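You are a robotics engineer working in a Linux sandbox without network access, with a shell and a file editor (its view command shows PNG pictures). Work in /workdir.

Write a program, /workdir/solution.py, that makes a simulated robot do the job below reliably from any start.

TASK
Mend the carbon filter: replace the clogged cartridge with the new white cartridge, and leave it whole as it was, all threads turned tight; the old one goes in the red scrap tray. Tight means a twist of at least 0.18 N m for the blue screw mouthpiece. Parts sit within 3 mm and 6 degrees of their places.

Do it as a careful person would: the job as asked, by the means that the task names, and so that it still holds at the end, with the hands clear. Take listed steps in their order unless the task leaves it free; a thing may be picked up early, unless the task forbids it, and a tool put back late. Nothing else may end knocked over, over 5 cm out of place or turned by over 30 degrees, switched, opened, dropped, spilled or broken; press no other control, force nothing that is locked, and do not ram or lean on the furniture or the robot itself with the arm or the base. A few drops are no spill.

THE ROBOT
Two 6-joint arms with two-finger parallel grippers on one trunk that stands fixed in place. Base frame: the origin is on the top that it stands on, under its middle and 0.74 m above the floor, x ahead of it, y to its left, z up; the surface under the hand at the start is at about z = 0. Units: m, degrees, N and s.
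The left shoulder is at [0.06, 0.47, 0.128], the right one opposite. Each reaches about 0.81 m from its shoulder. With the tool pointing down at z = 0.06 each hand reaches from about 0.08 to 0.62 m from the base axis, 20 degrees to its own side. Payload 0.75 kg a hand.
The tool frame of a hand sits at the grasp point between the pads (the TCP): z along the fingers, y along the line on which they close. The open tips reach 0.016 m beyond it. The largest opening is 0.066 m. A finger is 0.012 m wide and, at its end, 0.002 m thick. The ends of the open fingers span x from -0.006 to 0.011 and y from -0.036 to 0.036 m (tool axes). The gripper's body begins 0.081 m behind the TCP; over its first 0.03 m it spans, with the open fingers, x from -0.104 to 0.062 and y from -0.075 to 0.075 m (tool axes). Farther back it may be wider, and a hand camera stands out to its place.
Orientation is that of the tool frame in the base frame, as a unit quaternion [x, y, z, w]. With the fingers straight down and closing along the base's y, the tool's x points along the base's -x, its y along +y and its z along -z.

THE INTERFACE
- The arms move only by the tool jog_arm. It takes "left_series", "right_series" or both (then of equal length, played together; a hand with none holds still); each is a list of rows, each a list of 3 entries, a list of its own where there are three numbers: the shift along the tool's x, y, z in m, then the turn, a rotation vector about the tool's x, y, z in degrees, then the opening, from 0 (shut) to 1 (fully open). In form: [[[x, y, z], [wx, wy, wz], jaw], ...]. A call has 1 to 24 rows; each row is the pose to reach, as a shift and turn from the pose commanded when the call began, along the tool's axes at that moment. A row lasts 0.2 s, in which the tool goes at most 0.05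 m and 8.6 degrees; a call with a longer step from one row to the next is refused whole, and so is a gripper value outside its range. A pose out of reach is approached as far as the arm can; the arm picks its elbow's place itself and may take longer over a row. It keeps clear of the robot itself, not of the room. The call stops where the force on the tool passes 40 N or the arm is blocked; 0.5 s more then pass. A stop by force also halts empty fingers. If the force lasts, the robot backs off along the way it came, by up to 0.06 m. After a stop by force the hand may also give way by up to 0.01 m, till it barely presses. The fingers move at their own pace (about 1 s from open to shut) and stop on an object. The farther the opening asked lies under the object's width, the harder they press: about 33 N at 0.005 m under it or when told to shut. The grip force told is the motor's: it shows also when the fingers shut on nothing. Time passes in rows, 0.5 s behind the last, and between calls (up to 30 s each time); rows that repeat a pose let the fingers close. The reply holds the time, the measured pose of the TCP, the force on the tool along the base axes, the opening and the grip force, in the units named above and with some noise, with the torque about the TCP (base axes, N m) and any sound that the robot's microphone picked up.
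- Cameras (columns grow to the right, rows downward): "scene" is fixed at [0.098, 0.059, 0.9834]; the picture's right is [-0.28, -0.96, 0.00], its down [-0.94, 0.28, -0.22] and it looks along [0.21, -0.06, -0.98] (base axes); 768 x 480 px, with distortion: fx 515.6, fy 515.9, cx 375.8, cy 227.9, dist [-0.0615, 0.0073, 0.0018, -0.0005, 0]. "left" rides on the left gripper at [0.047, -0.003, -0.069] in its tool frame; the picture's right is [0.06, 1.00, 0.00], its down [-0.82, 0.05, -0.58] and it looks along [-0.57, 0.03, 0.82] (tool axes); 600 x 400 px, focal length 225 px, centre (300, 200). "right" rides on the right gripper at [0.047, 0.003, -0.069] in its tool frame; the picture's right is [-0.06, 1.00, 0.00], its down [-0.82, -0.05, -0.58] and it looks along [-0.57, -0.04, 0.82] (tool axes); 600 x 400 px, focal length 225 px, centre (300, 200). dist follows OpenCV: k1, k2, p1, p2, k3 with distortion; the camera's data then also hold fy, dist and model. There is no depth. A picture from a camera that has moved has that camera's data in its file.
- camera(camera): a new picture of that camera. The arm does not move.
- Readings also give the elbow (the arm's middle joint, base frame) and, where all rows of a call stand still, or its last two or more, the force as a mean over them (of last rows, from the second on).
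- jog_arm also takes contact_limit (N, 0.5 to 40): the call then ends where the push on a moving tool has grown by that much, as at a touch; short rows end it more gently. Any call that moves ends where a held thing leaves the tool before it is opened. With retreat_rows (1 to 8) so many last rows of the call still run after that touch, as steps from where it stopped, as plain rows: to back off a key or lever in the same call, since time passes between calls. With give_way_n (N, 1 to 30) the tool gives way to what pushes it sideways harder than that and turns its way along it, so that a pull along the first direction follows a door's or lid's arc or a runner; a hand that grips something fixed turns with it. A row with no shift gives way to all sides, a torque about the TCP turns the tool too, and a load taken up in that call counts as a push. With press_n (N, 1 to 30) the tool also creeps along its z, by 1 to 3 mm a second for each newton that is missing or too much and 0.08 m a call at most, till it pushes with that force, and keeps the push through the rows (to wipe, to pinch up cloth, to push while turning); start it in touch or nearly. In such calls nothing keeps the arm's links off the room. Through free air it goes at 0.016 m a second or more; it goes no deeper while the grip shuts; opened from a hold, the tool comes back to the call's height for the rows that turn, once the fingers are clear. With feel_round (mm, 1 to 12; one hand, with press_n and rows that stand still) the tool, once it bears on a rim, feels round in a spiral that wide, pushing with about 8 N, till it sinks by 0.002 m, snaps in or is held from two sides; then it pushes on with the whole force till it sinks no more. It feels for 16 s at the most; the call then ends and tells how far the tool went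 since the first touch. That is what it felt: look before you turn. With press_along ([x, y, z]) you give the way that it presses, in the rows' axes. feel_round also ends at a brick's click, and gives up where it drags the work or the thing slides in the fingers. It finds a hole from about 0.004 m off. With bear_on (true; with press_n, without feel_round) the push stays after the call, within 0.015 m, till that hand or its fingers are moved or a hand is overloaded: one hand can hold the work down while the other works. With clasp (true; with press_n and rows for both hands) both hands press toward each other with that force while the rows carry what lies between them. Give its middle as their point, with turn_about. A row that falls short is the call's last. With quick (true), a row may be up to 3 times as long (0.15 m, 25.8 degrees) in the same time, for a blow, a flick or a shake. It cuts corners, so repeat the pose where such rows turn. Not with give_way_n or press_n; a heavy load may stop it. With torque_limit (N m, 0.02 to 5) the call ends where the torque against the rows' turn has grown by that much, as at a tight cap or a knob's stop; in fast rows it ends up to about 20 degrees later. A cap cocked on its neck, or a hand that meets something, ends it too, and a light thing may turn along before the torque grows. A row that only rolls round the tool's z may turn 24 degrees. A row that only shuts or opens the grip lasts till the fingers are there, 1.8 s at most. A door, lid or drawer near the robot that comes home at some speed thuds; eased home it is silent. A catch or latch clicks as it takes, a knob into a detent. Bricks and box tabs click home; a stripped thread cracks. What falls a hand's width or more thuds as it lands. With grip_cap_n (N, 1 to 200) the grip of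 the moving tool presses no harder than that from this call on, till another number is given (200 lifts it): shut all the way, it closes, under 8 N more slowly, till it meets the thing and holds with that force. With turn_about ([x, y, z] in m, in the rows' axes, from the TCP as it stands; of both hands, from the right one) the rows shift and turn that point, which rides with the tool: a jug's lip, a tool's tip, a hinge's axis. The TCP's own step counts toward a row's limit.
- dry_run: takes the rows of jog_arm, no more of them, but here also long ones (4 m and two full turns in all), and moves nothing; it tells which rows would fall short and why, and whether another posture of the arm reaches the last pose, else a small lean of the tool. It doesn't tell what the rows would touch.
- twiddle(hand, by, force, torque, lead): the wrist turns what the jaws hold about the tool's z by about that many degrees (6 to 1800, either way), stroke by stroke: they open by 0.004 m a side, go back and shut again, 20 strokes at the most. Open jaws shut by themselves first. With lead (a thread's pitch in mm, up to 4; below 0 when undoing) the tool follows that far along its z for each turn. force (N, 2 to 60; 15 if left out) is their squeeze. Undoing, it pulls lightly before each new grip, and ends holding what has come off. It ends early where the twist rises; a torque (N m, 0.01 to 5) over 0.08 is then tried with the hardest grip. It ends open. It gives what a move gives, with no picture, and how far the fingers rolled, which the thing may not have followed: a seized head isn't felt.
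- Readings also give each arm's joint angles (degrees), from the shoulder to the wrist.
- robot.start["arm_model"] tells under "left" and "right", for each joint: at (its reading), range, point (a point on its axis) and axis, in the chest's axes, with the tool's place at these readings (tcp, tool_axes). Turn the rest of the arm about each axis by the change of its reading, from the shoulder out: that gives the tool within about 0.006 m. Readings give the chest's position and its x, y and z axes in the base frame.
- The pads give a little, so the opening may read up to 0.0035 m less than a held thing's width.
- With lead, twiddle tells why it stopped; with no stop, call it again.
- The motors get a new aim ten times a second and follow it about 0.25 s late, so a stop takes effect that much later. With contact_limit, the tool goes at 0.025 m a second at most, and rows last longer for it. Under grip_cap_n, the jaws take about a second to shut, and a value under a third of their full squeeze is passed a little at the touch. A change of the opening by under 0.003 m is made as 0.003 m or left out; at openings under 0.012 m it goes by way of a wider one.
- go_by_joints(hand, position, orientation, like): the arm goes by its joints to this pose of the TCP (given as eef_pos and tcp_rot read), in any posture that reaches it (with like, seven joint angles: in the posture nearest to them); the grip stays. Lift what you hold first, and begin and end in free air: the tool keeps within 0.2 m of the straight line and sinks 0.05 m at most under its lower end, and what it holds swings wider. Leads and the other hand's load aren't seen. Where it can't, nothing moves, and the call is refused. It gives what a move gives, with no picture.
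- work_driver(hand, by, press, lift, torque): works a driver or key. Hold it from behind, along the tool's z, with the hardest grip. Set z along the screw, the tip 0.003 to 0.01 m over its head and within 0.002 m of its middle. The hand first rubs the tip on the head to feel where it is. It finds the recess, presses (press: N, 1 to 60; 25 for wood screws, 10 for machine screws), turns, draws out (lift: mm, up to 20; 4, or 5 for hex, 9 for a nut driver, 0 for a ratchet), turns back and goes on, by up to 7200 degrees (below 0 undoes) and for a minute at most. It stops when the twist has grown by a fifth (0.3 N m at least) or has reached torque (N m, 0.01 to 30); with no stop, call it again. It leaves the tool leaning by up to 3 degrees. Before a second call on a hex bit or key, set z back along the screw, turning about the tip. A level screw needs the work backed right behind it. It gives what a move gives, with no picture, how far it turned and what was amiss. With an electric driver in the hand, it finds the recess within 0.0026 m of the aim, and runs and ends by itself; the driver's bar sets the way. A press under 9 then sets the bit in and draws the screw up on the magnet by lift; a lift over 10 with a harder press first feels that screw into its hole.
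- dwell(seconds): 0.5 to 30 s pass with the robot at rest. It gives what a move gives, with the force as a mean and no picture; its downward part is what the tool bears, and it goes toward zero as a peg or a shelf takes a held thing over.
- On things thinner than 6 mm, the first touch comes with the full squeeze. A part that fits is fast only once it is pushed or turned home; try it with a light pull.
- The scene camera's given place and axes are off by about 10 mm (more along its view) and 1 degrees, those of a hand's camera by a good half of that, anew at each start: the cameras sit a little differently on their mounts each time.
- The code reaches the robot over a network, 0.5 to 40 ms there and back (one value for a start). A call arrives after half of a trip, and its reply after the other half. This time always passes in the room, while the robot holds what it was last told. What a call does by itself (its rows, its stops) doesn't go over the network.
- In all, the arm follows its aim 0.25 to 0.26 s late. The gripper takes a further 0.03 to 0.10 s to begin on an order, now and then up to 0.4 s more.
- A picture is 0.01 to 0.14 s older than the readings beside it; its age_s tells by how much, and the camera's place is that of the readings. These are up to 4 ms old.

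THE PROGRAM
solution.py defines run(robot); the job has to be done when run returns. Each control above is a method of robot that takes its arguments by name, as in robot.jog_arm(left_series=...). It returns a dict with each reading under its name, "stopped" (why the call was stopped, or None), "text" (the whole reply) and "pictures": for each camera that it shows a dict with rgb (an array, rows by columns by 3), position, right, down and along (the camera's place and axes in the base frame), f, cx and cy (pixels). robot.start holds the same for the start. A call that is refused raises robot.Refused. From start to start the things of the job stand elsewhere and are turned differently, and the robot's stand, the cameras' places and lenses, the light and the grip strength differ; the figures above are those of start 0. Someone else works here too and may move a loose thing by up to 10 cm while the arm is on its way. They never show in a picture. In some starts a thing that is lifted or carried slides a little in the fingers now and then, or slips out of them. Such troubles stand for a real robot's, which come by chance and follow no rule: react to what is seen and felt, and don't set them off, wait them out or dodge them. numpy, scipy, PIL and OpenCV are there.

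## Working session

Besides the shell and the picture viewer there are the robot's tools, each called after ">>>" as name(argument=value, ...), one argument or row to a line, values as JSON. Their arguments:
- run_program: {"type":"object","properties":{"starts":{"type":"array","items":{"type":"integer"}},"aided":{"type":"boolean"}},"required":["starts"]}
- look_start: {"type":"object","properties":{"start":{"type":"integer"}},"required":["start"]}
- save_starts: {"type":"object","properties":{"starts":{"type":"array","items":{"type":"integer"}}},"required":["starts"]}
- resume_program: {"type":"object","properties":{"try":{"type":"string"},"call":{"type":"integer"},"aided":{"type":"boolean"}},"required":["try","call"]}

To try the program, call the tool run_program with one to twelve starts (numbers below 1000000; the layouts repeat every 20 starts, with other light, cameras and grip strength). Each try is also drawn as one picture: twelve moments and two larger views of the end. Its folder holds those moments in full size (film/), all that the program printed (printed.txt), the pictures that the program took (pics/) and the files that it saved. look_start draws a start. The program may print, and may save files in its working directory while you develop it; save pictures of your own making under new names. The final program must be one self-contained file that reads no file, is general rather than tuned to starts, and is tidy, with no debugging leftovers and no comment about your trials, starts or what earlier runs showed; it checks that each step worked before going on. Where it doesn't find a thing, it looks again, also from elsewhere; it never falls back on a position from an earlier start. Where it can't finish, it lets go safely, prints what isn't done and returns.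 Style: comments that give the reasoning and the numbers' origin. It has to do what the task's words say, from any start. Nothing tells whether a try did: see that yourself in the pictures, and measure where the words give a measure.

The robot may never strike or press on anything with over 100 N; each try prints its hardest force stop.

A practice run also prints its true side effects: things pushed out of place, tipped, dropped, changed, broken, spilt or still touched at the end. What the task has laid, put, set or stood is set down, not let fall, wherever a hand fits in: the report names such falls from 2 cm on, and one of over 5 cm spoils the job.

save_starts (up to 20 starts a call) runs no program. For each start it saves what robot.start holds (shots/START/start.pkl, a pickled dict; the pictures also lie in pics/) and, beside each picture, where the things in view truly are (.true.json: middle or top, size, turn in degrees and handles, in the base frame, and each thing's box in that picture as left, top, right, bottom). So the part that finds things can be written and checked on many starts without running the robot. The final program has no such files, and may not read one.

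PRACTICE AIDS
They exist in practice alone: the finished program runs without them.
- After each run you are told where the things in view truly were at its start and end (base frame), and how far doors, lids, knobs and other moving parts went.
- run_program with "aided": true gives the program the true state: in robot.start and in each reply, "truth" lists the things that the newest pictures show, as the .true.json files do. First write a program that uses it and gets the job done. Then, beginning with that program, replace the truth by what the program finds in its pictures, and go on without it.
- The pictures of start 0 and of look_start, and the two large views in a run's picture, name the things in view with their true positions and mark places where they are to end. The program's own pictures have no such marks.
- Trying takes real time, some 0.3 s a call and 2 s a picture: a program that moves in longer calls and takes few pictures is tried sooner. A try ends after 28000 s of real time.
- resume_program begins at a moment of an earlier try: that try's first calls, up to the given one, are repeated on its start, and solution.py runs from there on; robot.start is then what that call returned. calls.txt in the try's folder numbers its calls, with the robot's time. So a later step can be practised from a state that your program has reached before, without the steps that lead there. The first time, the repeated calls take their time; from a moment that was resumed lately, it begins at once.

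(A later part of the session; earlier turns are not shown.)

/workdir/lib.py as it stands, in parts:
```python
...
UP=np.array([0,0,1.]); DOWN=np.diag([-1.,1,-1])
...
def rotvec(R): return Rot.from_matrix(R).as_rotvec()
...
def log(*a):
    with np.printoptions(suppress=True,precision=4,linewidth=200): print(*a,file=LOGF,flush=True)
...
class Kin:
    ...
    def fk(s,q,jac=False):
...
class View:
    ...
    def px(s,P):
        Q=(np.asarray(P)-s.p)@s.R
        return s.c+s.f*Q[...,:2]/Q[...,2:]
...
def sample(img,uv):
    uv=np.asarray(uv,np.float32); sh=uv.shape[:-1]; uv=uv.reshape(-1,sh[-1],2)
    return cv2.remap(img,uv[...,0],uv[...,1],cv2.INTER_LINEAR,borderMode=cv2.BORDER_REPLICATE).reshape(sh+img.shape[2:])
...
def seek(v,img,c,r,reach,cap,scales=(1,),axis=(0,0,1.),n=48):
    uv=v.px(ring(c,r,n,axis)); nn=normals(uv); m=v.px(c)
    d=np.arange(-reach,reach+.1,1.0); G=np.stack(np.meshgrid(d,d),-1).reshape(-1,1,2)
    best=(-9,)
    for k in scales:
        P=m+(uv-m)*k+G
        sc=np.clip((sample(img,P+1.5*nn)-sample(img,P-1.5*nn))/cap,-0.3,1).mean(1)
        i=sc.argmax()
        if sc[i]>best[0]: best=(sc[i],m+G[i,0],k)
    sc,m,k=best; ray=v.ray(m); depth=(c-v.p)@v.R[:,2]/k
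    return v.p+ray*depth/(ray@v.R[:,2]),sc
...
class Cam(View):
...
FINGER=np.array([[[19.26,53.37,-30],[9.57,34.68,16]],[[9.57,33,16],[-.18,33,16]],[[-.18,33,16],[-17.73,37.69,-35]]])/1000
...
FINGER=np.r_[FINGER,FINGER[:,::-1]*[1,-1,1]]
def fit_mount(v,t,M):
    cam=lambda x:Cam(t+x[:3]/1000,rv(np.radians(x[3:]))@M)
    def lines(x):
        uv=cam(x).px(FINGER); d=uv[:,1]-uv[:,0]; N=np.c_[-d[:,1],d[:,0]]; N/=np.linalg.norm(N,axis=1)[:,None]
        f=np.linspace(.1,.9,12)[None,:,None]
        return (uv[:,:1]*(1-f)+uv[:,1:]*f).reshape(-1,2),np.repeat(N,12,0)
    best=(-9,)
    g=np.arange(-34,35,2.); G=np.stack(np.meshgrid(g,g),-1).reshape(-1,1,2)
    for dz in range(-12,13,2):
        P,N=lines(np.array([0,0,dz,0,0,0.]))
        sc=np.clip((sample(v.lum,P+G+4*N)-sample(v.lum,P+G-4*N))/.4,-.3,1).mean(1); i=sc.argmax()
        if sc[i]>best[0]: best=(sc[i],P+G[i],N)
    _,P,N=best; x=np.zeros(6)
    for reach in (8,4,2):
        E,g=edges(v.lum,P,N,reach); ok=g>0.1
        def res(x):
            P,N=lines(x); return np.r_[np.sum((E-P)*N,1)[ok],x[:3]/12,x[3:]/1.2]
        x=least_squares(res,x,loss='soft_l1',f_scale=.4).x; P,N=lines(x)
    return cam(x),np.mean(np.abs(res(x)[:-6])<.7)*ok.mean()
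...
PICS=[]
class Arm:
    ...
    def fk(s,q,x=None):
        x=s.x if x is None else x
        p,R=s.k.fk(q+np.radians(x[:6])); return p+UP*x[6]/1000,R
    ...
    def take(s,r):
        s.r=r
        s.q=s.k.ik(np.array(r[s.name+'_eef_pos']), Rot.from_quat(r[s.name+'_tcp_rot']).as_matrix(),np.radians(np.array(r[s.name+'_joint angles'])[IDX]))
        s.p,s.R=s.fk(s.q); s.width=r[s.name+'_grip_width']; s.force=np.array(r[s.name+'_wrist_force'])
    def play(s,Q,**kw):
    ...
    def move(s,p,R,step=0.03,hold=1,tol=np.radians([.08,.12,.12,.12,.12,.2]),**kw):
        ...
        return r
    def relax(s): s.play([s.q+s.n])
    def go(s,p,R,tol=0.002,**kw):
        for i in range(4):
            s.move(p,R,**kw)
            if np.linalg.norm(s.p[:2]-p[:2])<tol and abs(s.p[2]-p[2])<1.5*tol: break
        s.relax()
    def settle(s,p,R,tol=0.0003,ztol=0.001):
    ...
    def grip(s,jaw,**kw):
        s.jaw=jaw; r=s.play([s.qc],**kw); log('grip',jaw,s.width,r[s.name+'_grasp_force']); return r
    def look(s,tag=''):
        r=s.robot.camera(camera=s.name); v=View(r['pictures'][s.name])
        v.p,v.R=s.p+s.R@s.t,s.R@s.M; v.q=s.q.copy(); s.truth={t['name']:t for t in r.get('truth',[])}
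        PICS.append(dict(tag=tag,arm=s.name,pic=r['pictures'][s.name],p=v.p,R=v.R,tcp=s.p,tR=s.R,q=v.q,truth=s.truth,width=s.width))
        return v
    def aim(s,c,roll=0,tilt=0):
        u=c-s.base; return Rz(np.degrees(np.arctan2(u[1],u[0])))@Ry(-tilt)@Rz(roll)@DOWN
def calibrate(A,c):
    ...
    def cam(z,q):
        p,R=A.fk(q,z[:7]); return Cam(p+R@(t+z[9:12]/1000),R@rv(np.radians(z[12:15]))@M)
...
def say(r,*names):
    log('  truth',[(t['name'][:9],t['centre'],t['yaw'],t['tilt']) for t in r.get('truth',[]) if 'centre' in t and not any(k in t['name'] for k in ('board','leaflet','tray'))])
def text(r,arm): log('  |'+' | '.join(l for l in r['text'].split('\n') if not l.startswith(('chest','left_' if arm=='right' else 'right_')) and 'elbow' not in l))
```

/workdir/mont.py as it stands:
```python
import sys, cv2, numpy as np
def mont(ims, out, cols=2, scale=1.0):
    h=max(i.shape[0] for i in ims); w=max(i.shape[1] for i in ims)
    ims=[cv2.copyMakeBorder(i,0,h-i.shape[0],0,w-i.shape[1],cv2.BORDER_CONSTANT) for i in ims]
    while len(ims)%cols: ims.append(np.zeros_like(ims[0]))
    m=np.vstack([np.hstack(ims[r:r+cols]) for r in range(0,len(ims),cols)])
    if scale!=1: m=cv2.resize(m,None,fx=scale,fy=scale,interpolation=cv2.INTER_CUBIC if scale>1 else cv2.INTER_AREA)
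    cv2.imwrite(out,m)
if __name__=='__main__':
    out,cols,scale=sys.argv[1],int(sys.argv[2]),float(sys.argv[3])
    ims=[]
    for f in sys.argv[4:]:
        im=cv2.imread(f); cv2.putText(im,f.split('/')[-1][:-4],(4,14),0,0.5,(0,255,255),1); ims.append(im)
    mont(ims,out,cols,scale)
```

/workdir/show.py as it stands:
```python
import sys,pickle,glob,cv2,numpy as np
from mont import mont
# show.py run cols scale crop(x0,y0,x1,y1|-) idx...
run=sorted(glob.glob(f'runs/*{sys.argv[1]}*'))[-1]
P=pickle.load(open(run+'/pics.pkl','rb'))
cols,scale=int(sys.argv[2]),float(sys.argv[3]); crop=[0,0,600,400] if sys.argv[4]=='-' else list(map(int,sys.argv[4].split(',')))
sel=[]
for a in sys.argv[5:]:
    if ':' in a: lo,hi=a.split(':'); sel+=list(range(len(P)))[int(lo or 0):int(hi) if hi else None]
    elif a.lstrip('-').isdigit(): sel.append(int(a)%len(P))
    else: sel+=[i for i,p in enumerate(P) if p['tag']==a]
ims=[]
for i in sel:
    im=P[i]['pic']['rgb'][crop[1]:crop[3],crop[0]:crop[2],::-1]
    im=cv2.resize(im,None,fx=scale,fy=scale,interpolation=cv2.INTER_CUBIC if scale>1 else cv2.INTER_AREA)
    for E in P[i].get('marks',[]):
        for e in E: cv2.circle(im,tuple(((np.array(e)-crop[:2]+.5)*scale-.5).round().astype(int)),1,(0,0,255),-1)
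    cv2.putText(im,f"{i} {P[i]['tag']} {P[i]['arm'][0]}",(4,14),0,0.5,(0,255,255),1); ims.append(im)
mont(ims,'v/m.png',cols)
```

View /workdir/v/m.png

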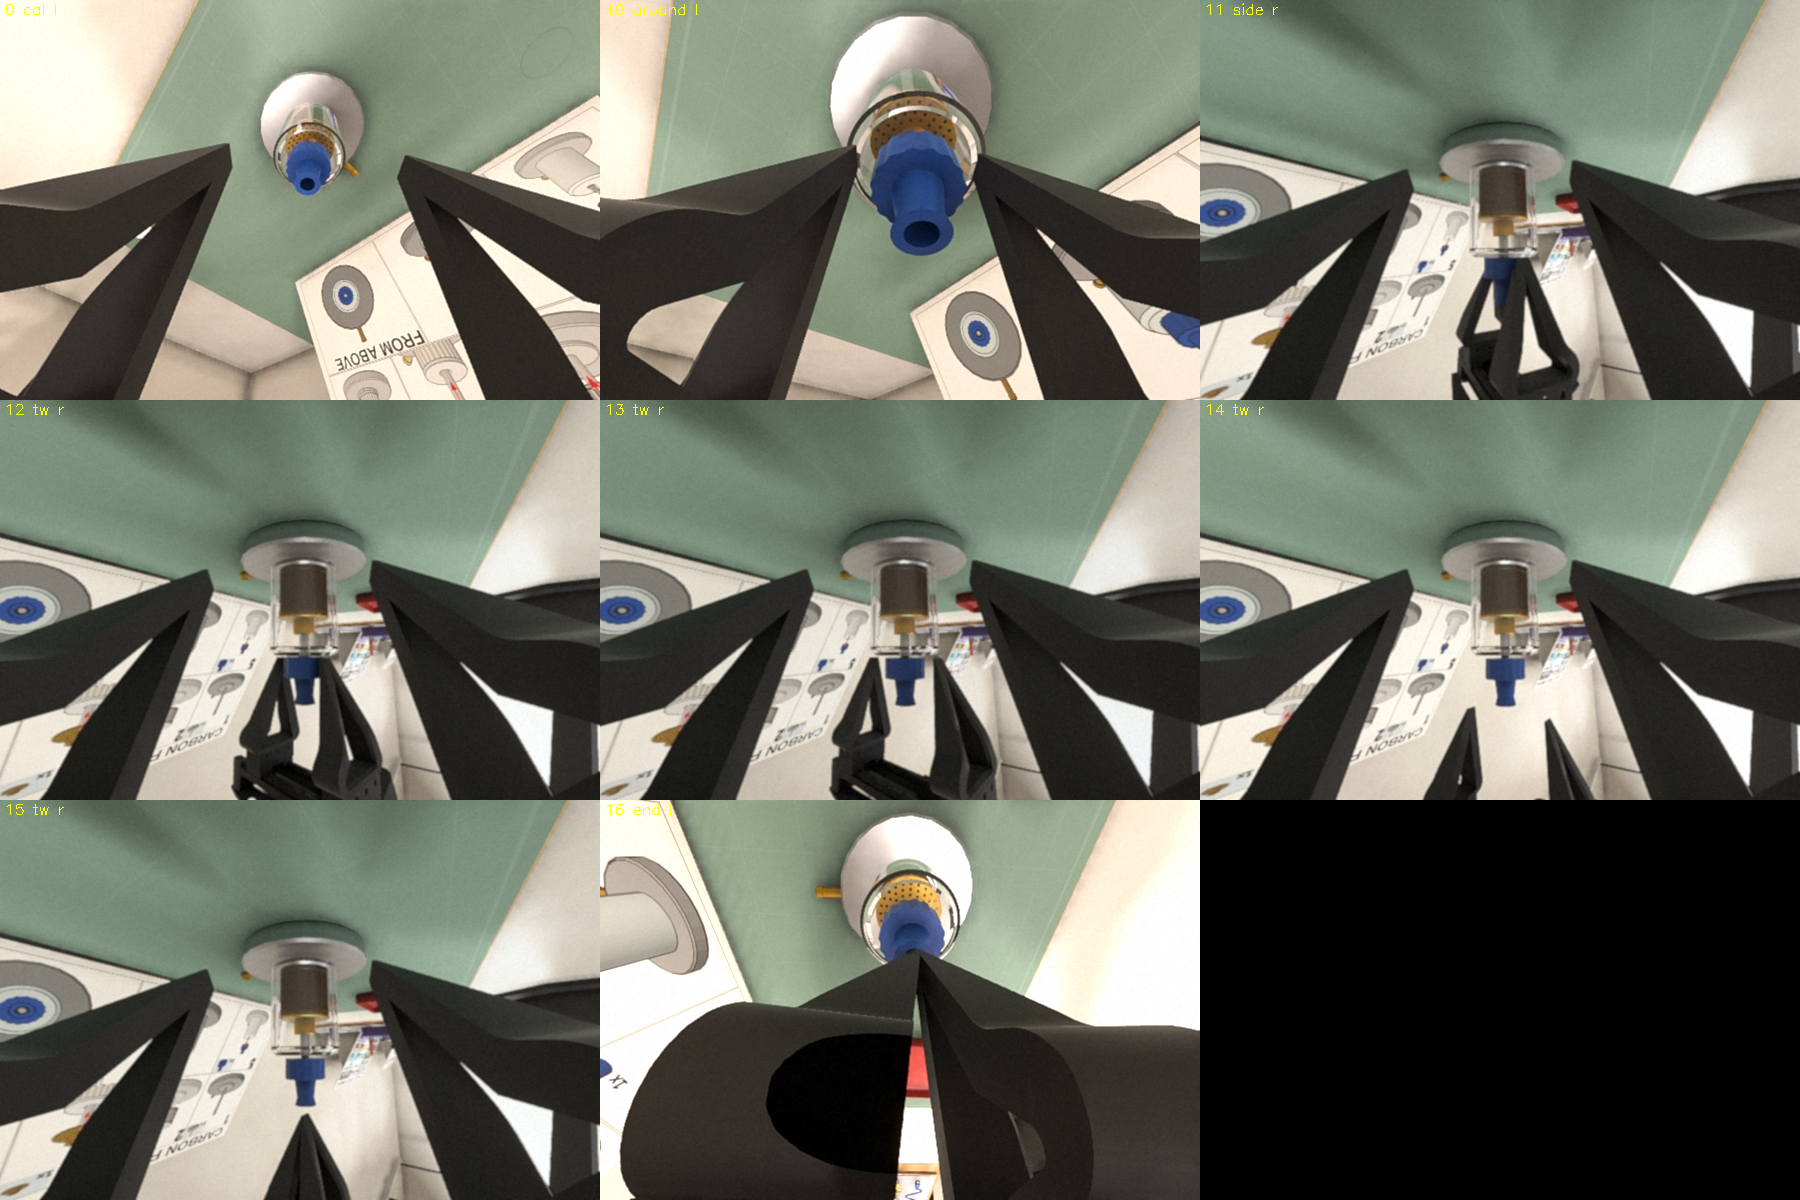

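View /workdir/start0/pics/000_scene.png

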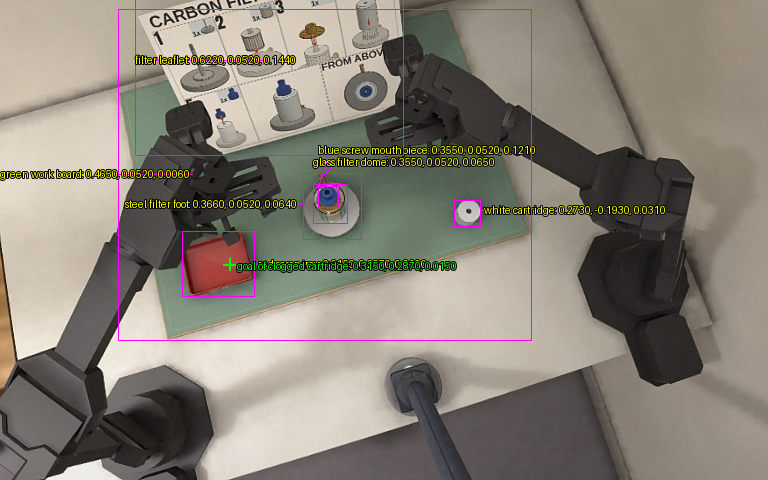

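```bash
cd /workdir && python3 - <<'E'
import re
s=open('lib.py').read()
old=s[s.index("    best=(-9,)\n    g=np.arange(-34,35,2.)"):s.index("    for reach in (8,4,2):")]
new='''    g=np.arange(-14,14.1,1.0); G=np.stack(np.meshgrid(g,g,g),-1).reshape(-1,3)
    f=np.linspace(.1,.9,5)[None,:,None]; Q=(FINGER[:,:1]*(1-f)+FINGER[:,1:]*f).reshape(-1,3)
    N=lines(np.zeros(6))[1][::12].repeat(5,0); P=cam(np.zeros(6)).px(Q-G[:,None]/1000)
    sc=np.clip((sample(v.lum,P+3*N)-sample(v.lum,P-3*N))/.4,-.3,1).mean(1)
    x=np.r_[G[sc.argmax()],0,0,0]; P,N=lines(x)
'''
s=s.replace(old,new).replace("for reach in (8,4,2):","for reach in (6,3,2):")
open('lib.py','w').write(s)
E
cat > t1.py <<'E'
from lib import *
import time
class Rb: pass
for i in range(20):
    rb=Rb(); rb.start=pickle.load(open(f'shots/{i}/start.pkl','rb'))
    out=[]
    for n in ('left','right'):
        A=Arm(rb,n); v=View(rb.start['pictures'][n]); t=time.time()
        m,g=fit_mount(v,A.t,A.M); out.append((((m.p-A.t)*1000).round(1).tolist(),np.degrees(rotvec(m.R@A.M.T)).round(2).tolist(),round(g,2)))
    print(i,out,round(time.time()-t,2))
print(rb.start['arm_model']['left']['range'])
P=pickle.load(open('runs/008_start0/pics.pkl','rb')); A=Arm(rb,'left')
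for p in P[:9]:
    m,g=fit_mount(View(p['pic']),A.t,A.M); print(((m.p-A.t)*1000).round(1).tolist(),np.degrees(rotvec(m.R@A.M.T)).round(2).tolist(),round(g,2))
E
python3 t1.py
```

```text
0 [([-6.0, -5.6, 5.3], [0.51, -0.41, -0.41], np.float64(0.99)), ([0.5, 4.6, 3.3], [0.24, 0.24, 0.15], np.float64(1.0))] 0.04
1 [([-0.1, -2.4, -2.2], [0.31, -0.5, -0.56], np.float64(1.0)), ([-0.1, -0.1, -5.3], [-0.08, -0.36, -0.33], np.float64(1.0))] 0.04
2 [([-2.6, -1.1, -3.5], [-0.18, -0.23, -0.1], np.float64(0.96)), ([-5.1, -1.3, 5.3], [0.04, 0.11, 0.33], np.float64(0.99))] 0.04
3 [([-5.2, -1.2, -3.0], [-0.69, -0.43, -0.77], np.float64(0.99)), ([-5.0, 3.0, 9.5], [0.22, 0.25, 0.43], np.float64(0.99))] 0.04
4 [([5.7, -0.9, 1.3], [0.15, 0.5, -0.28], np.float64(1.0)), ([-5.0, 2.3, 0.6], [0.44, -0.61, 0.45], np.float64(0.99))] 0.04
5 [([-0.1, 5.9, 3.6], [-0.27, -0.27, -0.56], np.float64(1.0)), ([-2.0, -0.3, 3.9], [0.25, 1.06, 0.53], np.float64(1.0))] 0.04
6 [([2.6, -2.4, -2.0], [0.29, -0.12, -0.33], np.float64(0.99)), ([4.9, 4.3, -4.4], [0.51, 0.06, -0.07], np.float64(1.0))] 0.04
7 [([-7.5, 2.2, 5.3], [-0.13, -0.25, -0.23], np.float64(0.99)), ([-7.5, -6.1, 0.9], [0.87, 0.16, -0.3], np.float64(0.99))] 0.04
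8 [([1.6, -1.9, -2.9], [-0.54, -0.21, 0.82], np.float64(1.0)), ([1.4, 8.4, -8.5], [0.4, -0.39, 0.21], np.float64(1.0))] 0.04
9 [([-5.0, -1.8, -2.0], [0.02, -0.15, -0.43], np.float64(1.0)), ([2.9, -0.3, 0.8], [-0.25, 0.97, 0.15], np.float64(1.0))] 0.04
10 [([7.0, -3.6, -4.8], [-0.29, -0.06, -0.45], np.float64(1.0)), ([-0.5, 0.2, -2.8], [-0.29, 0.36, 0.65], np.float64(0.96))] 0.04
11 [([-0.4, -0.9, -5.1], [0.31, 0.45, -0.16], np.float64(1.0)), ([-2.5, 7.1, 5.1], [-0.37, 0.11, 0.76], np.float64(1.0))] 0.04
12 [([-8.9, 4.5, 9.8], [-0.27, -0.6, -0.1], np.float64(0.96)), ([0.7, -0.3, 2.4], [0.47, -0.2, 0.12], np.float64(0.94))] 0.04
13 [([-4.8, -4.5, 4.8], [-0.42, -0.38, 0.09], np.float64(0.99)), ([6.2, -1.9, -5.3], [0.12, -0.06, 0.08], np.float64(1.0))] 0.04
14 [([-1.1, -0.8, -6.1], [0.03, 0.08, -0.82], np.float64(0.97)), ([-2.3, 1.4, 3.5], [-0.08, -0.28, 0.17], np.float64(0.96))] 0.04
15 [([-5.8, -1.9, 3.5], [-0.24, -0.22, -0.31], np.float64(1.0)), ([2.9, 0.9, -4.7], [0.33, 0.23, 0.43], np.float64(1.0))] 0.04
16 [([2.9, -2.9, 6.0], [-0.7, 0.31, -0.3], np.float64(1.0)), ([1.6, 1.6, -4.8], [-0.2, -0.31, 0.28], np.float64(1.0))] 0.04
17 [([-7.4, -7.3, 4.7], [0.26, -0.77, -0.21], np.float64(0.99)), ([-0.3, 2.6, 6.0], [0.16, 0.1, -0.12], np.float64(1.0))] 0.04
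18 [([-8.1, -2.9, 3.3], [-0.14, 0.16, -0.2], np.float64(1.0)), ([-1.8, -3.1, 2.5], [0.45, -0.67, 0.52], np.float64(1.0))] 0.04
19 [([-3.1, 4.2, -1.3], [0.13, 0.36, 0.38], np.float64(1.0)), ([-0.8, 3.4, -2.8], [-0.09, 0.08, 0.28], np.float64(1.0))] 0.04
[[-175.0, 175.0], [-104.0, 70.0], [0.0, 0.0], [2.0, 178.0], [-175.0, 175.0], [-105.0, 126.0], [-175.0, 175.0]]
[-5.9, -5.7, 5.4] [0.4, -0.48, -0.44] 0.99
[-6.0, -5.8, 5.5] [0.39, -0.47, -0.45] 0.99
[-6.0, -5.7, 5.4] [0.44, -0.44, -0.44] 0.99
[-6.0, -5.8, 5.5] [0.4, -0.43, -0.46] 0.96
[-5.9, -5.6, 5.4] [0.47, -0.51, -0.37] 0.99
[-5.9, -5.8, 5.5] [0.35, -0.51, -0.45] 0.99
[-5.9, -5.1, 5.3] [0.68, -0.41, -0.19] 0.99
[-6.0, -5.3, 5.3] [0.64, -0.42, -0.28] 0.99
[-6.0, -5.8, 5.4] [0.39, -0.45, -0.45] 0.99
```

```bash
cd /workdir && python3 - <<'E'
s=open('lib.py').read()
s=s.replace("    def relax(s):",'''    def roll(s,deg,step=23,**kw):
        n=int(np.ceil(abs(deg)/step)); rows=[[[0,0,0],[0,0,-deg*k/n],s.jaw] for k in range(1,n+1)]
        r=s.robot.jog_arm(**{s.name+'_series':rows+rows[-1:]},**kw); s.take(r)
        p,R=s.k.fk(s.qc); s.qc[5]+=np.radians(deg)*np.sign(s.k.fk(s.qc,True)[2][3:,5]@-R[:,2])
        if r['stopped']: log('STOP',r['stopped']); s.qc=s.q.copy()
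        return r
    def relax(s):''')
open('lib.py','w').write(s)
E
cat > exp.py <<'E'
def run(robot):
  try:
    T={t['name']:t for t in robot.start['truth']}
    L=Arm(robot,'left'); Rr=Arm(robot,'right')
    c=np.array(T['glass filter dome']['centre']); c[2]=0
    A,B=(L,Rr) if c[1]>0 else (Rr,L)
    B.move([0.22,0.27*B.side,0.25],DOWN)
    c=calibrate(A,c)
    R=A.aim(c,-120)
    A.grip(0.7)
    A.settle(c+UP*0.16,R); A.look('above')
    A.settle(c+UP*0.1225,R); A.look('around')
    cb=c.copy(); u=(cb-B.base)/np.linalg.norm(cb-B.base)
    B.go(cb-0.13*u+UP*0.16,B.aim(cb,0,45),tol=0.01); B.go(cb-0.125*u+UP*0.07,B.aim(cb,0,50),tol=0.01); B.look('side')
    for i in range(14):
        A.grip(0.3)
        r=A.roll(240); text(r,A.name); log('pos',(A.p-c)*1000)
        B.look('tw'); say(dict(truth=list(B.truth.values())))
        A.grip(0.62)
        A.roll(-240)
        A.play([A.qc])
    A.look('end')
  finally:
    pickle.dump(PICS,open('pics.pkl','wb'))
E
cat lib.py exp.py > solution.py
```

```text
(no output)
```

>>> run_program(
  starts=[0],
  aided=true,
)

```text
start 0: the program ran to its end; ended at 175 s after 132 calls; force stops 0; side effects: none; picture: runs/009_start0/film.png
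truly, at the start (base frame, m): white cartridge middle [0.273, -0.193, 0.031], turned 171.0 degrees; glass filter dome middle [0.355, 0.052, 0.065], turned -90.0 degrees; blue screw mouthpiece middle [0.355, 0.052, 0.121], turned -90.0 degrees; scrap top [0.315, 0.287, 0.015], turned -90.0 degrees; steel filter foot middle [0.366, 0.052, 0.064], turned -90.0 degrees; red scrap tray middle [0.315, 0.287, 0.02], turned -90.0 degrees; green work board middle [0.465, 0.052, 0.006], turned -90.0 degrees; filter leaflet middle [0.622, 0.052, 0.144], turned -90.0 degrees
truly, at the end (base frame, m): glass filter dome middle [0.355, 0.052, 0.065], turned -90.0 degrees; blue screw mouthpiece middle [0.355, 0.053, 0.128], turned 17.0 degrees; steel filter foot middle [0.366, 0.052, 0.064], turned -90.0 degrees; green work board middle [0.465, 0.052, 0.006], turned -90.0 degrees; filter leaflet middle [0.622, 0.052, 0.144], turned -90.0 degrees; red scrap tray middle [0.315, 0.287, 0.02], turned -90.0 degrees
```

```bash
cd /workdir && cat runs/009_start0/log.txt | sed -e 's/left_//g' -e "s/('white car[^)]*)//" -e "s/('glass fil[^)]*)//" | cut -c1-330; python3 show.py 009 5 2 220,100,400,330 side tw
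```

```text
mount [ 0.0414 -0.0085 -0.0634] 0.9861111111111112
cal [-1.16 -0.13 -0.77  3.16  1.62  3.6  -4.98 -1.73 -1.28  0.37 -0.09 -0.74  0.08 -0.02  0.  ] [(50, 36), (53, 36), (49, 36), (53, 36), (50, 36), (51, 36), (43, 36), (50, 36), (49, 36)] 0.4183345567434536
grip 0.7 0.046 0.2
settle 4 [-0.7, -1.0, 0.0] [-0.3, -0.3, -0.5] [ 0.3 -0.7 -1.3] 0.24
settle 2 [-0.2, 0.4, -0.7] [-0.2, 0.1, 0.0] [-0.2 -0.   0.1] 0.14
grip 0.3 0.0308 32.6
  |time: 61.0 | eef_pos: [0.3557, 0.048, 0.123] | tcp_rot: [-0.496, 0.868, -0.005, 0.029] | wrist_force: [3.2, -3.5, 0.7] | torque: [0.28, 0.18, -0.06] | grip_width: 0.0306 | grasp_force: 33.2 | joint angles: [56.2, 32.9, 0.0, 61.9, -3.2, 84.3, 116.0] | left joints allow a turn about the tool's z of: [290.0, -50.0]
pos [  0.3705  -0.7429 122.8928]
  truth [, , ('blue scre', [0.355, 0.052, 0.121], 149.0, 0), ('steel fil', [0.366, 0.052, 0.064], -90.0, 0)]
grip 0.62 0.0406 0.1
grip 0.3 0.0294 32.5
  |time: 69.5 | eef_pos: [0.3555, 0.0482, 0.1241] | tcp_rot: [-0.495, 0.868, -0.006, 0.028] | wrist_force: [7.8, -11.6, 7.0] | torque: [0.46, 0.28, -0.06] | grip_width: 0.0294 | grasp_force: 31.8 | joint angles: [56.2, 32.8, 0.0, 61.8, -3.2, 84.4, 115.8] | left joints allow a turn about the tool's z of: [290.0, -50.0]
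pos [  0.165   -0.5501 124.0102]
  truth [, , ('blue scre', [0.355, 0.052, 0.122], 28.0, 0), ('steel fil', [0.366, 0.052, 0.064], -90.0, 0)]
grip 0.62 0.0404 0.1
grip 0.3 0.0308 32.6
  |time: 77.9 | eef_pos: [0.3555, 0.0484, 0.1248] | tcp_rot: [-0.495, 0.868, -0.006, 0.03] | wrist_force: [3.9, -5.6, 4.2] | torque: [0.3, 0.17, -0.05] | grip_width: 0.0308 | grasp_force: 32.8 | joint angles: [56.3, 32.8, 0.0, 61.8, -3.3, 84.5, 115.9] | left joints allow a turn about the tool's z of: [290.0, -50.0]
pos [  0.1512  -0.3267 124.6656]
  truth [, , ('blue scre', [0.355, 0.052, 0.123], -93.0, 0), ('steel fil', [0.366, 0.052, 0.064], -90.0, 0)]
grip 0.62 0.0408 0.0
grip 0.3 0.0304 33.1
  |time: 86.3 | eef_pos: [0.3557, 0.0485, 0.1252] | tcp_rot: [-0.496, 0.868, -0.007, 0.029] | wrist_force: [-1.8, 0.0, 2.1] | torque: [-0.11, -0.19, -0.07] | grip_width: 0.03 | grasp_force: 33.3 | joint angles: [56.2, 32.7, 0.0, 61.8, -3.3, 84.5, 115.9] | left joints allow a turn about the tool's z of: [290.0, -50.0]
pos [  0.3542  -0.236  125.084 ]
  truth [, , ('blue scre', [0.355, 0.052, 0.124], 144.0, 0), ('steel fil', [0.366, 0.052, 0.064], -90.0, 0)]
grip 0.62 0.0412 0.0
grip 0.3 0.0298 32.0
  |time: 94.9 | eef_pos: [0.3556, 0.0481, 0.1246] | tcp_rot: [-0.496, 0.868, -0.007, 0.029] | wrist_force: [2.2, -4.2, 1.6] | torque: [0.16, 0.16, -0.03] | grip_width: 0.0298 | grasp_force: 31.6 | joint angles: [56.3, 32.7, 0.0, 62.0, -3.3, 84.3, 116.0] | left joints allow a turn about the tool's z of: [290.0, -50.0]
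pos [  0.2638  -0.6353 124.4843]
  truth [, , ('blue scre', [0.355, 0.052, 0.125], 24.0, 0), ('steel fil', [0.366, 0.052, 0.064], -90.0, 0)]
grip 0.62 0.0408 0.0
grip 0.3 0.0308 32.1
  |time: 103.3 | eef_pos: [0.3555, 0.0486, 0.1255] | tcp_rot: [-0.497, 0.867, -0.006, 0.03] | wrist_force: [-0.5, 0.3, -0.4] | torque: [-0.06, 0.08, -0.05] | grip_width: 0.0308 | grasp_force: 32.8 | joint angles: [56.2, 32.7, 0.0, 61.9, -3.3, 84.5, 116.1] | left joints allow a turn about the tool's z of: [290.0, -50.0]
pos [  0.1417  -0.1234 125.3657]
  truth [, , ('blue scre', [0.355, 0.052, 0.126], -97.0, 0), ('steel fil', [0.366, 0.052, 0.064], -90.0, 0)]
grip 0.62 0.0408 0.1
grip 0.3 0.0298 32.4
  |time: 111.7 | eef_pos: [0.3554, 0.0483, 0.126] | tcp_rot: [-0.494, 0.869, -0.007, 0.029] | wrist_force: [3.9, -4.8, 4.4] | torque: [0.41, 0.26, -0.03] | grip_width: 0.0296 | grasp_force: 32.4 | joint angles: [56.3, 32.6, 0.0, 61.8, -3.3, 84.5, 115.8] | left joints allow a turn about the tool's z of: [290.0, -50.0]
pos [  0.0473  -0.4273 125.8846]
  truth [, , ('blue scre', [0.355, 0.052, 0.126], 139.0, 0), ('steel fil', [0.366, 0.052, 0.064], -90.0, 0)]
grip 0.62 0.0406 0.1
grip 0.3 0.0304 33.5
  |time: 120.1 | eef_pos: [0.3554, 0.0485, 0.1265] | tcp_rot: [-0.496, 0.868, -0.007, 0.029] | wrist_force: [-1.9, 2.9, 1.4] | torque: [-0.11, -0.01, -0.06] | grip_width: 0.0302 | grasp_force: 32.5 | joint angles: [56.3, 32.6, 0.0, 61.8, -3.3, 84.6, 116.1] | left joints allow a turn about the tool's z of: [290.0, -50.0]
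pos [  0.0399  -0.2258 126.3845]
  truth [, , ('blue scre', [0.355, 0.052, 0.127], 20.0, 0), ('steel fil', [0.366, 0.052, 0.064], -90.0, 0)]
grip 0.62 0.0412 0.1
grip 0.3 0.0308 33.4
  |time: 128.5 | eef_pos: [0.355, 0.0475, 0.1272] | tcp_rot: [-0.496, 0.868, -0.009, 0.03] | wrist_force: [-1.9, 1.6, 0.2] | torque: [0.34, 0.25, -0.02] | grip_width: 0.0308 | grasp_force: 33.5 | joint angles: [56.3, 32.5, 0.0, 61.8, -3.3, 84.4, 116.0] | left joints allow a turn about the tool's z of: [290.0, -50.0]
pos [ -0.3508  -1.1992 127.055 ]
  truth [, , ('blue scre', [0.355, 0.052, 0.128], -101.0, 0), ('steel fil', [0.366, 0.052, 0.064], -90.0, 0)]
grip 0.62 0.0408 0.2
grip 0.3 0.0296 32.1
  |time: 136.8 | eef_pos: [0.3553, 0.0483, 0.1265] | tcp_rot: [-0.496, 0.868, -0.008, 0.03] | wrist_force: [-1.7, 2.6, 0.2] | torque: [-0.13, -0.02, -0.01] | grip_width: 0.0296 | grasp_force: 31.7 | joint angles: [56.3, 32.6, 0.0, 61.8, -3.3, 84.5, 116.0] | left joints allow a turn about the tool's z of: [290.0, -50.0]
pos [ -0.0552  -0.4153 126.3577]
  truth [, , ('blue scre', [0.355, 0.052, 0.129], 138.0, 1), ('steel fil', [0.366, 0.052, 0.064], -90.0, 0)]
grip 0.62 0.0404 0.1
grip 0.3 0.0306 33.4
  |time: 145.2 | eef_pos: [0.3555, 0.0483, 0.1264] | tcp_rot: [-0.496, 0.868, -0.009, 0.029] | wrist_force: [4.4, -5.3, 4.3] | torque: [0.06, 0.09, -0.03] | grip_width: 0.0306 | grasp_force: 33.6 | joint angles: [56.2, 32.6, 0.0, 61.8, -3.3, 84.4, 116.0] | left joints allow a turn about the tool's z of: [290.0, -50.0]
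pos [  0.1541  -0.4275 126.2757]
  truth [, , ('blue scre', [0.355, 0.052, 0.128], 18.0, 1), ('steel fil', [0.366, 0.052, 0.064], -90.0, 0)]
grip 0.62 0.0406 0.0
grip 0.3 0.0308 33.4
  |time: 153.6 | eef_pos: [0.3556, 0.0483, 0.126] | tcp_rot: [-0.498, 0.867, -0.008, 0.03] | wrist_force: [-1.2, 1.8, 0.6] | torque: [-0.11, -0.04, -0.01] | grip_width: 0.0308 | grasp_force: 33.5 | joint angles: [56.2, 32.6, 0.0, 61.8, -3.3, 84.4, 116.2] | left joints allow a turn about the tool's z of: [290.0, -50.0]
pos [  0.2501  -0.4176 125.8579]
  truth [, , ('blue scre', [0.355, 0.052, 0.128], -103.0, 1), ('steel fil', [0.366, 0.052, 0.064], -90.0, 0)]
grip 0.62 0.0408 0.0
grip 0.3 0.0294 32.4
  |time: 162.4 | eef_pos: [0.3558, 0.0483, 0.126] | tcp_rot: [-0.498, 0.867, -0.008, 0.03] | wrist_force: [-2.5, 5.1, 0.4] | torque: [-0.14, -0.21, -0.06] | grip_width: 0.0294 | grasp_force: 32.2 | joint angles: [56.2, 32.6, 0.0, 61.8, -3.3, 84.4, 116.2] | left joints allow a turn about the tool's z of: [290.0, -50.0]
pos [  0.4504  -0.4162 125.8582]
  truth [, , ('blue scre', [0.355, 0.052, 0.128], 137.0, 0), ('steel fil', [0.366, 0.052, 0.064], -90.0, 0)]
grip 0.62 0.0404 0.1
grip 0.3 0.0306 32.8
  |time: 170.8 | eef_pos: [0.3556, 0.0483, 0.1259] | tcp_rot: [-0.495, 0.868, -0.008, 0.029] | wrist_force: [0.8, -1.2, 1.9] | torque: [0.06, 0.13, 0.02] | grip_width: 0.0306 | grasp_force: 32.8 | joint angles: [56.2, 32.6, 0.0, 61.8, -3.2, 84.5, 115.8] | left joints allow a turn about the tool's z of: [290.0, -50.0]
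pos [  0.2541  -0.429  125.7799]
  truth [, , ('blue scre', [0.355, 0.052, 0.128], 16.0, 0), ('steel fil', [0.366, 0.052, 0.064], -90.0, 0)]
grip 0.62 0.0406 0.1
```

View /workdir/v/m.png

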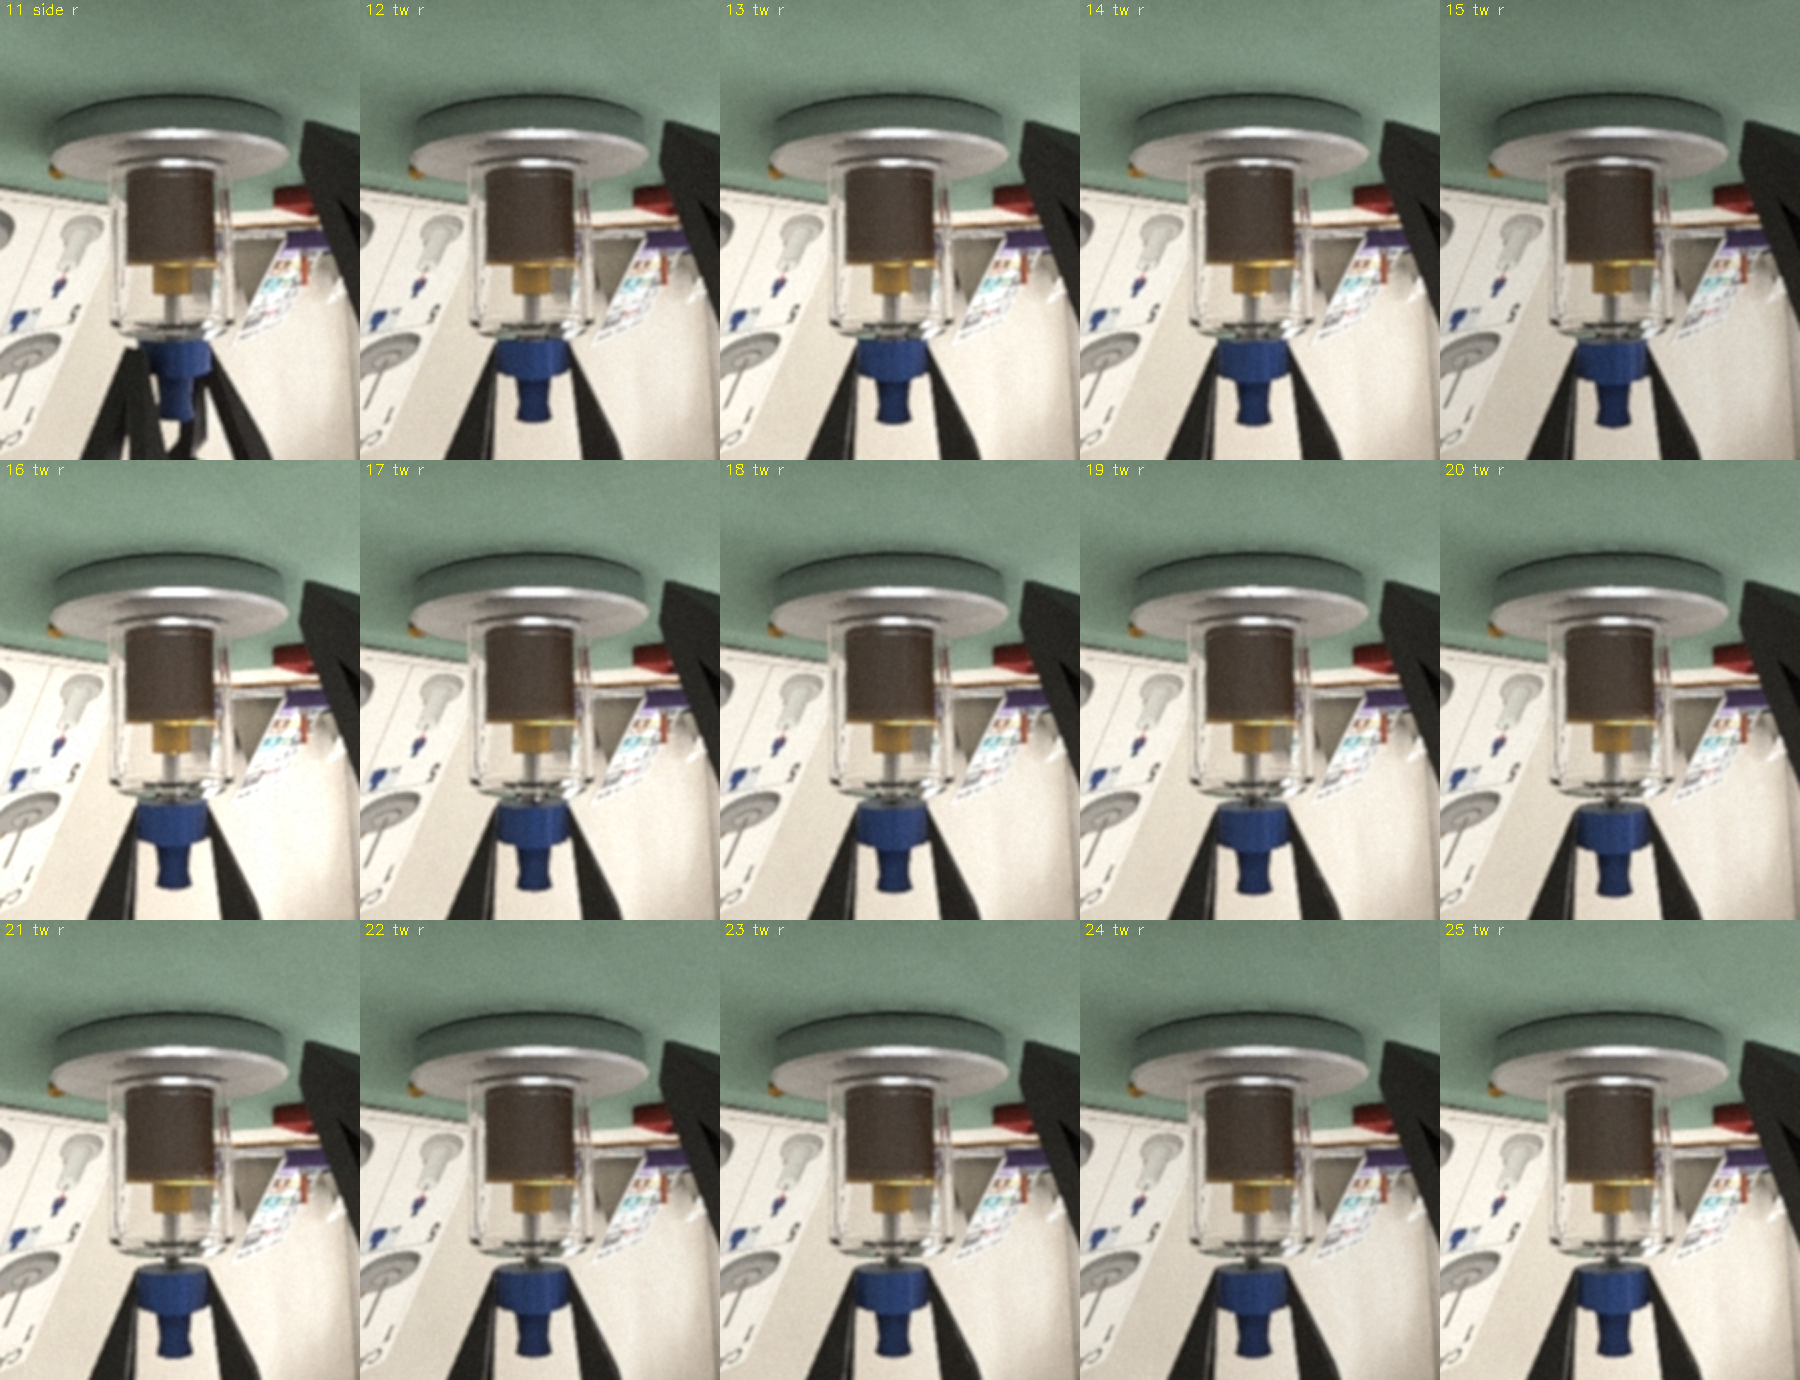

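```bash
cd /workdir && cat > exp.py <<'E'
def run(robot):
  try:
    T={t['name']:t for t in robot.start['truth']}
    L=Arm(robot,'left'); Rr=Arm(robot,'right')
    c=np.array(T['glass filter dome']['centre']); c[2]=0
    A,B=(L,Rr) if c[1]>0 else (Rr,L)
    B.move([0.22,0.27*B.side,0.25],DOWN)
    c=calibrate(A,c)
    R=A.aim(c,-120)
    A.grip(0.7)
    A.go(c+UP*0.16,R)
    A.settle(c+UP*0.1225,R)
    cb=c.copy(); u=(cb-B.base)/np.linalg.norm(cb-B.base)
    B.go(cb-0.13*u+UP*0.16,B.aim(cb,0,45),tol=0.01); B.go(cb-0.125*u+UP*0.07,B.aim(cb,0,50),tol=0.01)
    def side(tag): B.look(tag); say(dict(truth=list(B.truth.values())))
    for i in range(11):
        A.grip(0.3); A.roll(240); A.grip(0.62); A.roll(-240 if i<10 else -120)
    def off(name,z,open_,up,spot,zb):
        A.grip(open_); A.settle(c+UP*z,A.aim(c)); A.look(name+' around'); A.grip(0.0); A.look(name+' held'); z=A.p[2]
        A.move(c+UP*(z+up),A.aim(c),step=0.006); side(name+' up'); A.look(name+' up'); log('up',(A.p-c)*1000)
        p=c+np.r_[spot,0]
        A.go(p+UP*(z+up),A.aim(p)); A.go(p+UP*(z-zb+0.011+0.01),A.aim(p)); A.move(p+UP*(z-zb+0.011-0.001),A.aim(p),step=0.003); log('down',(A.p-p)*1000,z-zb+0.011)
        A.grip(open_); A.look(name+' set'); A.go(p+UP*0.13,A.aim(p)); A.look(name+' parked'); A.go(p+UP*0.18,A.aim(p)); A.grip(1); A.go(c+UP*0.17,A.aim(c)); A.look('rest'); A.go(c+UP*0.14,A.aim(c)); A.look('rest'); side('rest')
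    off('mouth',0.129,0.7,0.025,[0.07,0.12],0.1105)
    off('dome',0.09,1,0.105,[-0.02,0.125],0.027)
    off('brass',0.088,0.6,0.06,[-0.1,0.09],0.071)
    off('old',0.068,1,0.1,[-0.04,0.235],0.027)
    A.look('end')
  finally:
    pickle.dump(PICS,open('pics.pkl','wb'))
E
cat lib.py exp.py > solution.py
```

```text
(no output)
```

>>> run_program(
  starts=[0],
  aided=true,
)

```text
start 0: the program ran to its end; ended at 310 s after 251 calls; force stops 0; side effects: none; picture: runs/010_start0/film.png
truly, at the start (base frame, m): white cartridge middle [0.273, -0.193, 0.031], turned 171.0 degrees; glass filter dome middle [0.355, 0.052, 0.065], turned -90.0 degrees; blue screw mouthpiece middle [0.355, 0.052, 0.121], turned -90.0 degrees; scrap top [0.315, 0.287, 0.015], turned -90.0 degrees; steel filter foot middle [0.366, 0.052, 0.064], turned -90.0 degrees; red scrap tray middle [0.315, 0.287, 0.02], turned -90.0 degrees; green work board middle [0.465, 0.052, 0.006], turned -90.0 degrees; filter leaflet middle [0.622, 0.052, 0.144], turned -90.0 degrees
truly, at the end (base frame, m): white cartridge middle [0.273, -0.193, 0.031], turned 171.0 degrees; brass filter screen middle [0.255, 0.143, 0.019], turned -94.0 degrees; glass filter dome middle [0.335, 0.177, 0.049], turned -81.0 degrees; blue screw mouthpiece middle [0.424, 0.172, 0.029], turned 24.0 degrees; steel filter foot middle [0.366, 0.053, 0.064], turned -89.0 degrees; green work board middle [0.465, 0.052, 0.006], turned -90.0 degrees; filter leaflet middle [0.622, 0.052, 0.144], turned -90.0 degrees; red scrap tray middle [0.315, 0.287, 0.02], turned -90.0 degrees
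```

```bash
cd /workdir && cat runs/010_start0/log.txt | sed -e 's/left_//g' -e "s/('white car[^)]*)//" | grep -v 'grip 0.3\|grip 0.62' | cut -c1-330; python3 show.py 010 6 1 150,0,450,330 9:
```

```text
mount [ 0.0414 -0.0085 -0.0633] 0.9861111111111112
cal [-1.12 -0.16 -0.39  3.09  1.25  3.77 -1.06 -1.63 -1.37  0.13  0.04  1.37  0.16  0.02 -0.01] [(50, 0), (51, 36), (50, 36), (55, 36), (50, 36), (52, 36), (44, 36), (50, 36), (43, 36)] 0.4559433119000469
grip 0.7 0.046 0.0
settle 5 [0.5, -1.0, -0.3] [0.0, -0.1, -1.3] [ 0.4 -0.6 -1.1] 0.15
grip 0.7 0.0458 0.1
settle 6 [0.3, -1.0, -0.8] [0.0, -0.1, -1.2] [ 0.1 -0.2 -0.9] 0.3
grip 0.0 0.0304 33.1
  truth [, ('glass fil', [0.355, 0.052, 0.065], -89.0, 0), ('blue scre', [0.355, 0.053, 0.151], 8.0, 0), ('steel fil', [0.366, 0.053, 0.064], -89.0, 0)]
up [ -0.1826   0.4791 152.4049]
down [ 0.1429 -0.407  30.6263] 0.030472689103901388
grip 0.7 0.0464 0.0
grip 1 0.066 0.0
  truth [, ('brass fil', [0.355, 0.052, 0.079], -89.0, 0), ('glass fil', [0.355, 0.052, 0.065], -89.0, 0), ('blue scre', [0.424, 0.172, 0.029], 24.0, 0), ('steel fil', [0.366, 0.053, 0.064], -89.0, 0)]
grip 1 0.066 0.0
settle 5 [1.2, -0.5, -1.3] [-0.7, 0.7, -1.0] [ 0.3 -0.4 -0.5] 0.13
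grip 0.0 0.0564 33.3
  truth [, ('brass fil', [0.355, 0.052, 0.079], -89.0, 0), ('glass fil', [0.355, 0.052, 0.169], -89.0, 0), ('blue scre', [0.424, 0.172, 0.029], 24.0, 0), ('clogged c', [0.355, 0.053, 0.051], -89.0, 0), ('steel fil', [0.366, 0.053, 0.064], -89.0, 0)]
up [ -0.6893   0.3781 194.7622]
down [-0.3815  0.099  74.5333] 0.07452731016785857
grip 1 0.066 0.0
grip 1 0.066 0.1
  truth [, ('brass fil', [0.355, 0.052, 0.079], -89.0, 0), ('glass fil', [0.335, 0.177, 0.049], -81.0, 0), ('blue scre', [0.424, 0.172, 0.029], 24.0, 0), ('clogged c', [0.355, 0.053, 0.051], -89.0, 0), ('steel fil', [0.366, 0.053, 0.064], -89.0, 0)]
grip 0.6 0.04 0.0
settle 16 [-0.8, 0.5, -3.1] [-0.3, 0.3, -3.1] [-0.2  0.2 -3.2] 0.34
grip 0.0 0.0164 33.1
  truth [, ('brass fil', [0.354, 0.053, 0.127], -90.0, 1), ('glass fil', [0.335, 0.177, 0.049], -81.0, 0), ('blue scre', [0.424, 0.172, 0.029], 24.0, 0), ('clogged c', [0.354, 0.053, 0.051], -89.0, 0), ('steel fil', [0.366, 0.053, 0.064], -89.0, 0)]
up [ -0.6356   0.5128 140.0123]
down [-0.0872 -0.3834 30.9407] 0.031185700782351656
grip 0.6 0.0396 0.1
grip 1 0.0656 0.1
  truth [, ('brass fil', [0.255, 0.143, 0.019], -94.0, 0), ('glass fil', [0.335, 0.177, 0.049], -81.0, 0), ('blue scre', [0.424, 0.172, 0.029], 24.0, 0), ('clogged c', [0.354, 0.053, 0.051], -89.0, 0), ('steel fil', [0.366, 0.053, 0.064], -89.0, 0)]
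grip 1 0.0656 0.1
settle 6 [0.6, 1.3, -1.8] [0.2, 0.5, -0.4] [-0.5  0.4  1.1] 0.32
grip 0.0 0.0412 32.9
  truth [, ('brass fil', [0.255, 0.143, 0.019], -94.0, 0), ('glass fil', [0.335, 0.177, 0.049], -81.0, 0), ('blue scre', [0.424, 0.172, 0.029], 24.0, 0), ('clogged c', [0.355, 0.053, 0.146], -90.0, 1), ('steel fil', [0.366, 0.053, 0.064], -89.0, 0)]
up [ -0.013    0.0511 161.9505]
down [-1.1511 -0.4883 50.393 ] 0.051036072351122286
grip 1 0.066 0.1
grip 1 0.066 0.1
  truth [, ('brass fil', [0.255, 0.143, 0.019], -94.0, 0), ('glass fil', [0.335, 0.177, 0.049], -81.0, 0), ('blue scre', [0.424, 0.172, 0.029], 24.0, 0), ('steel fil', [0.366, 0.053, 0.064], -89.0, 0)]
```

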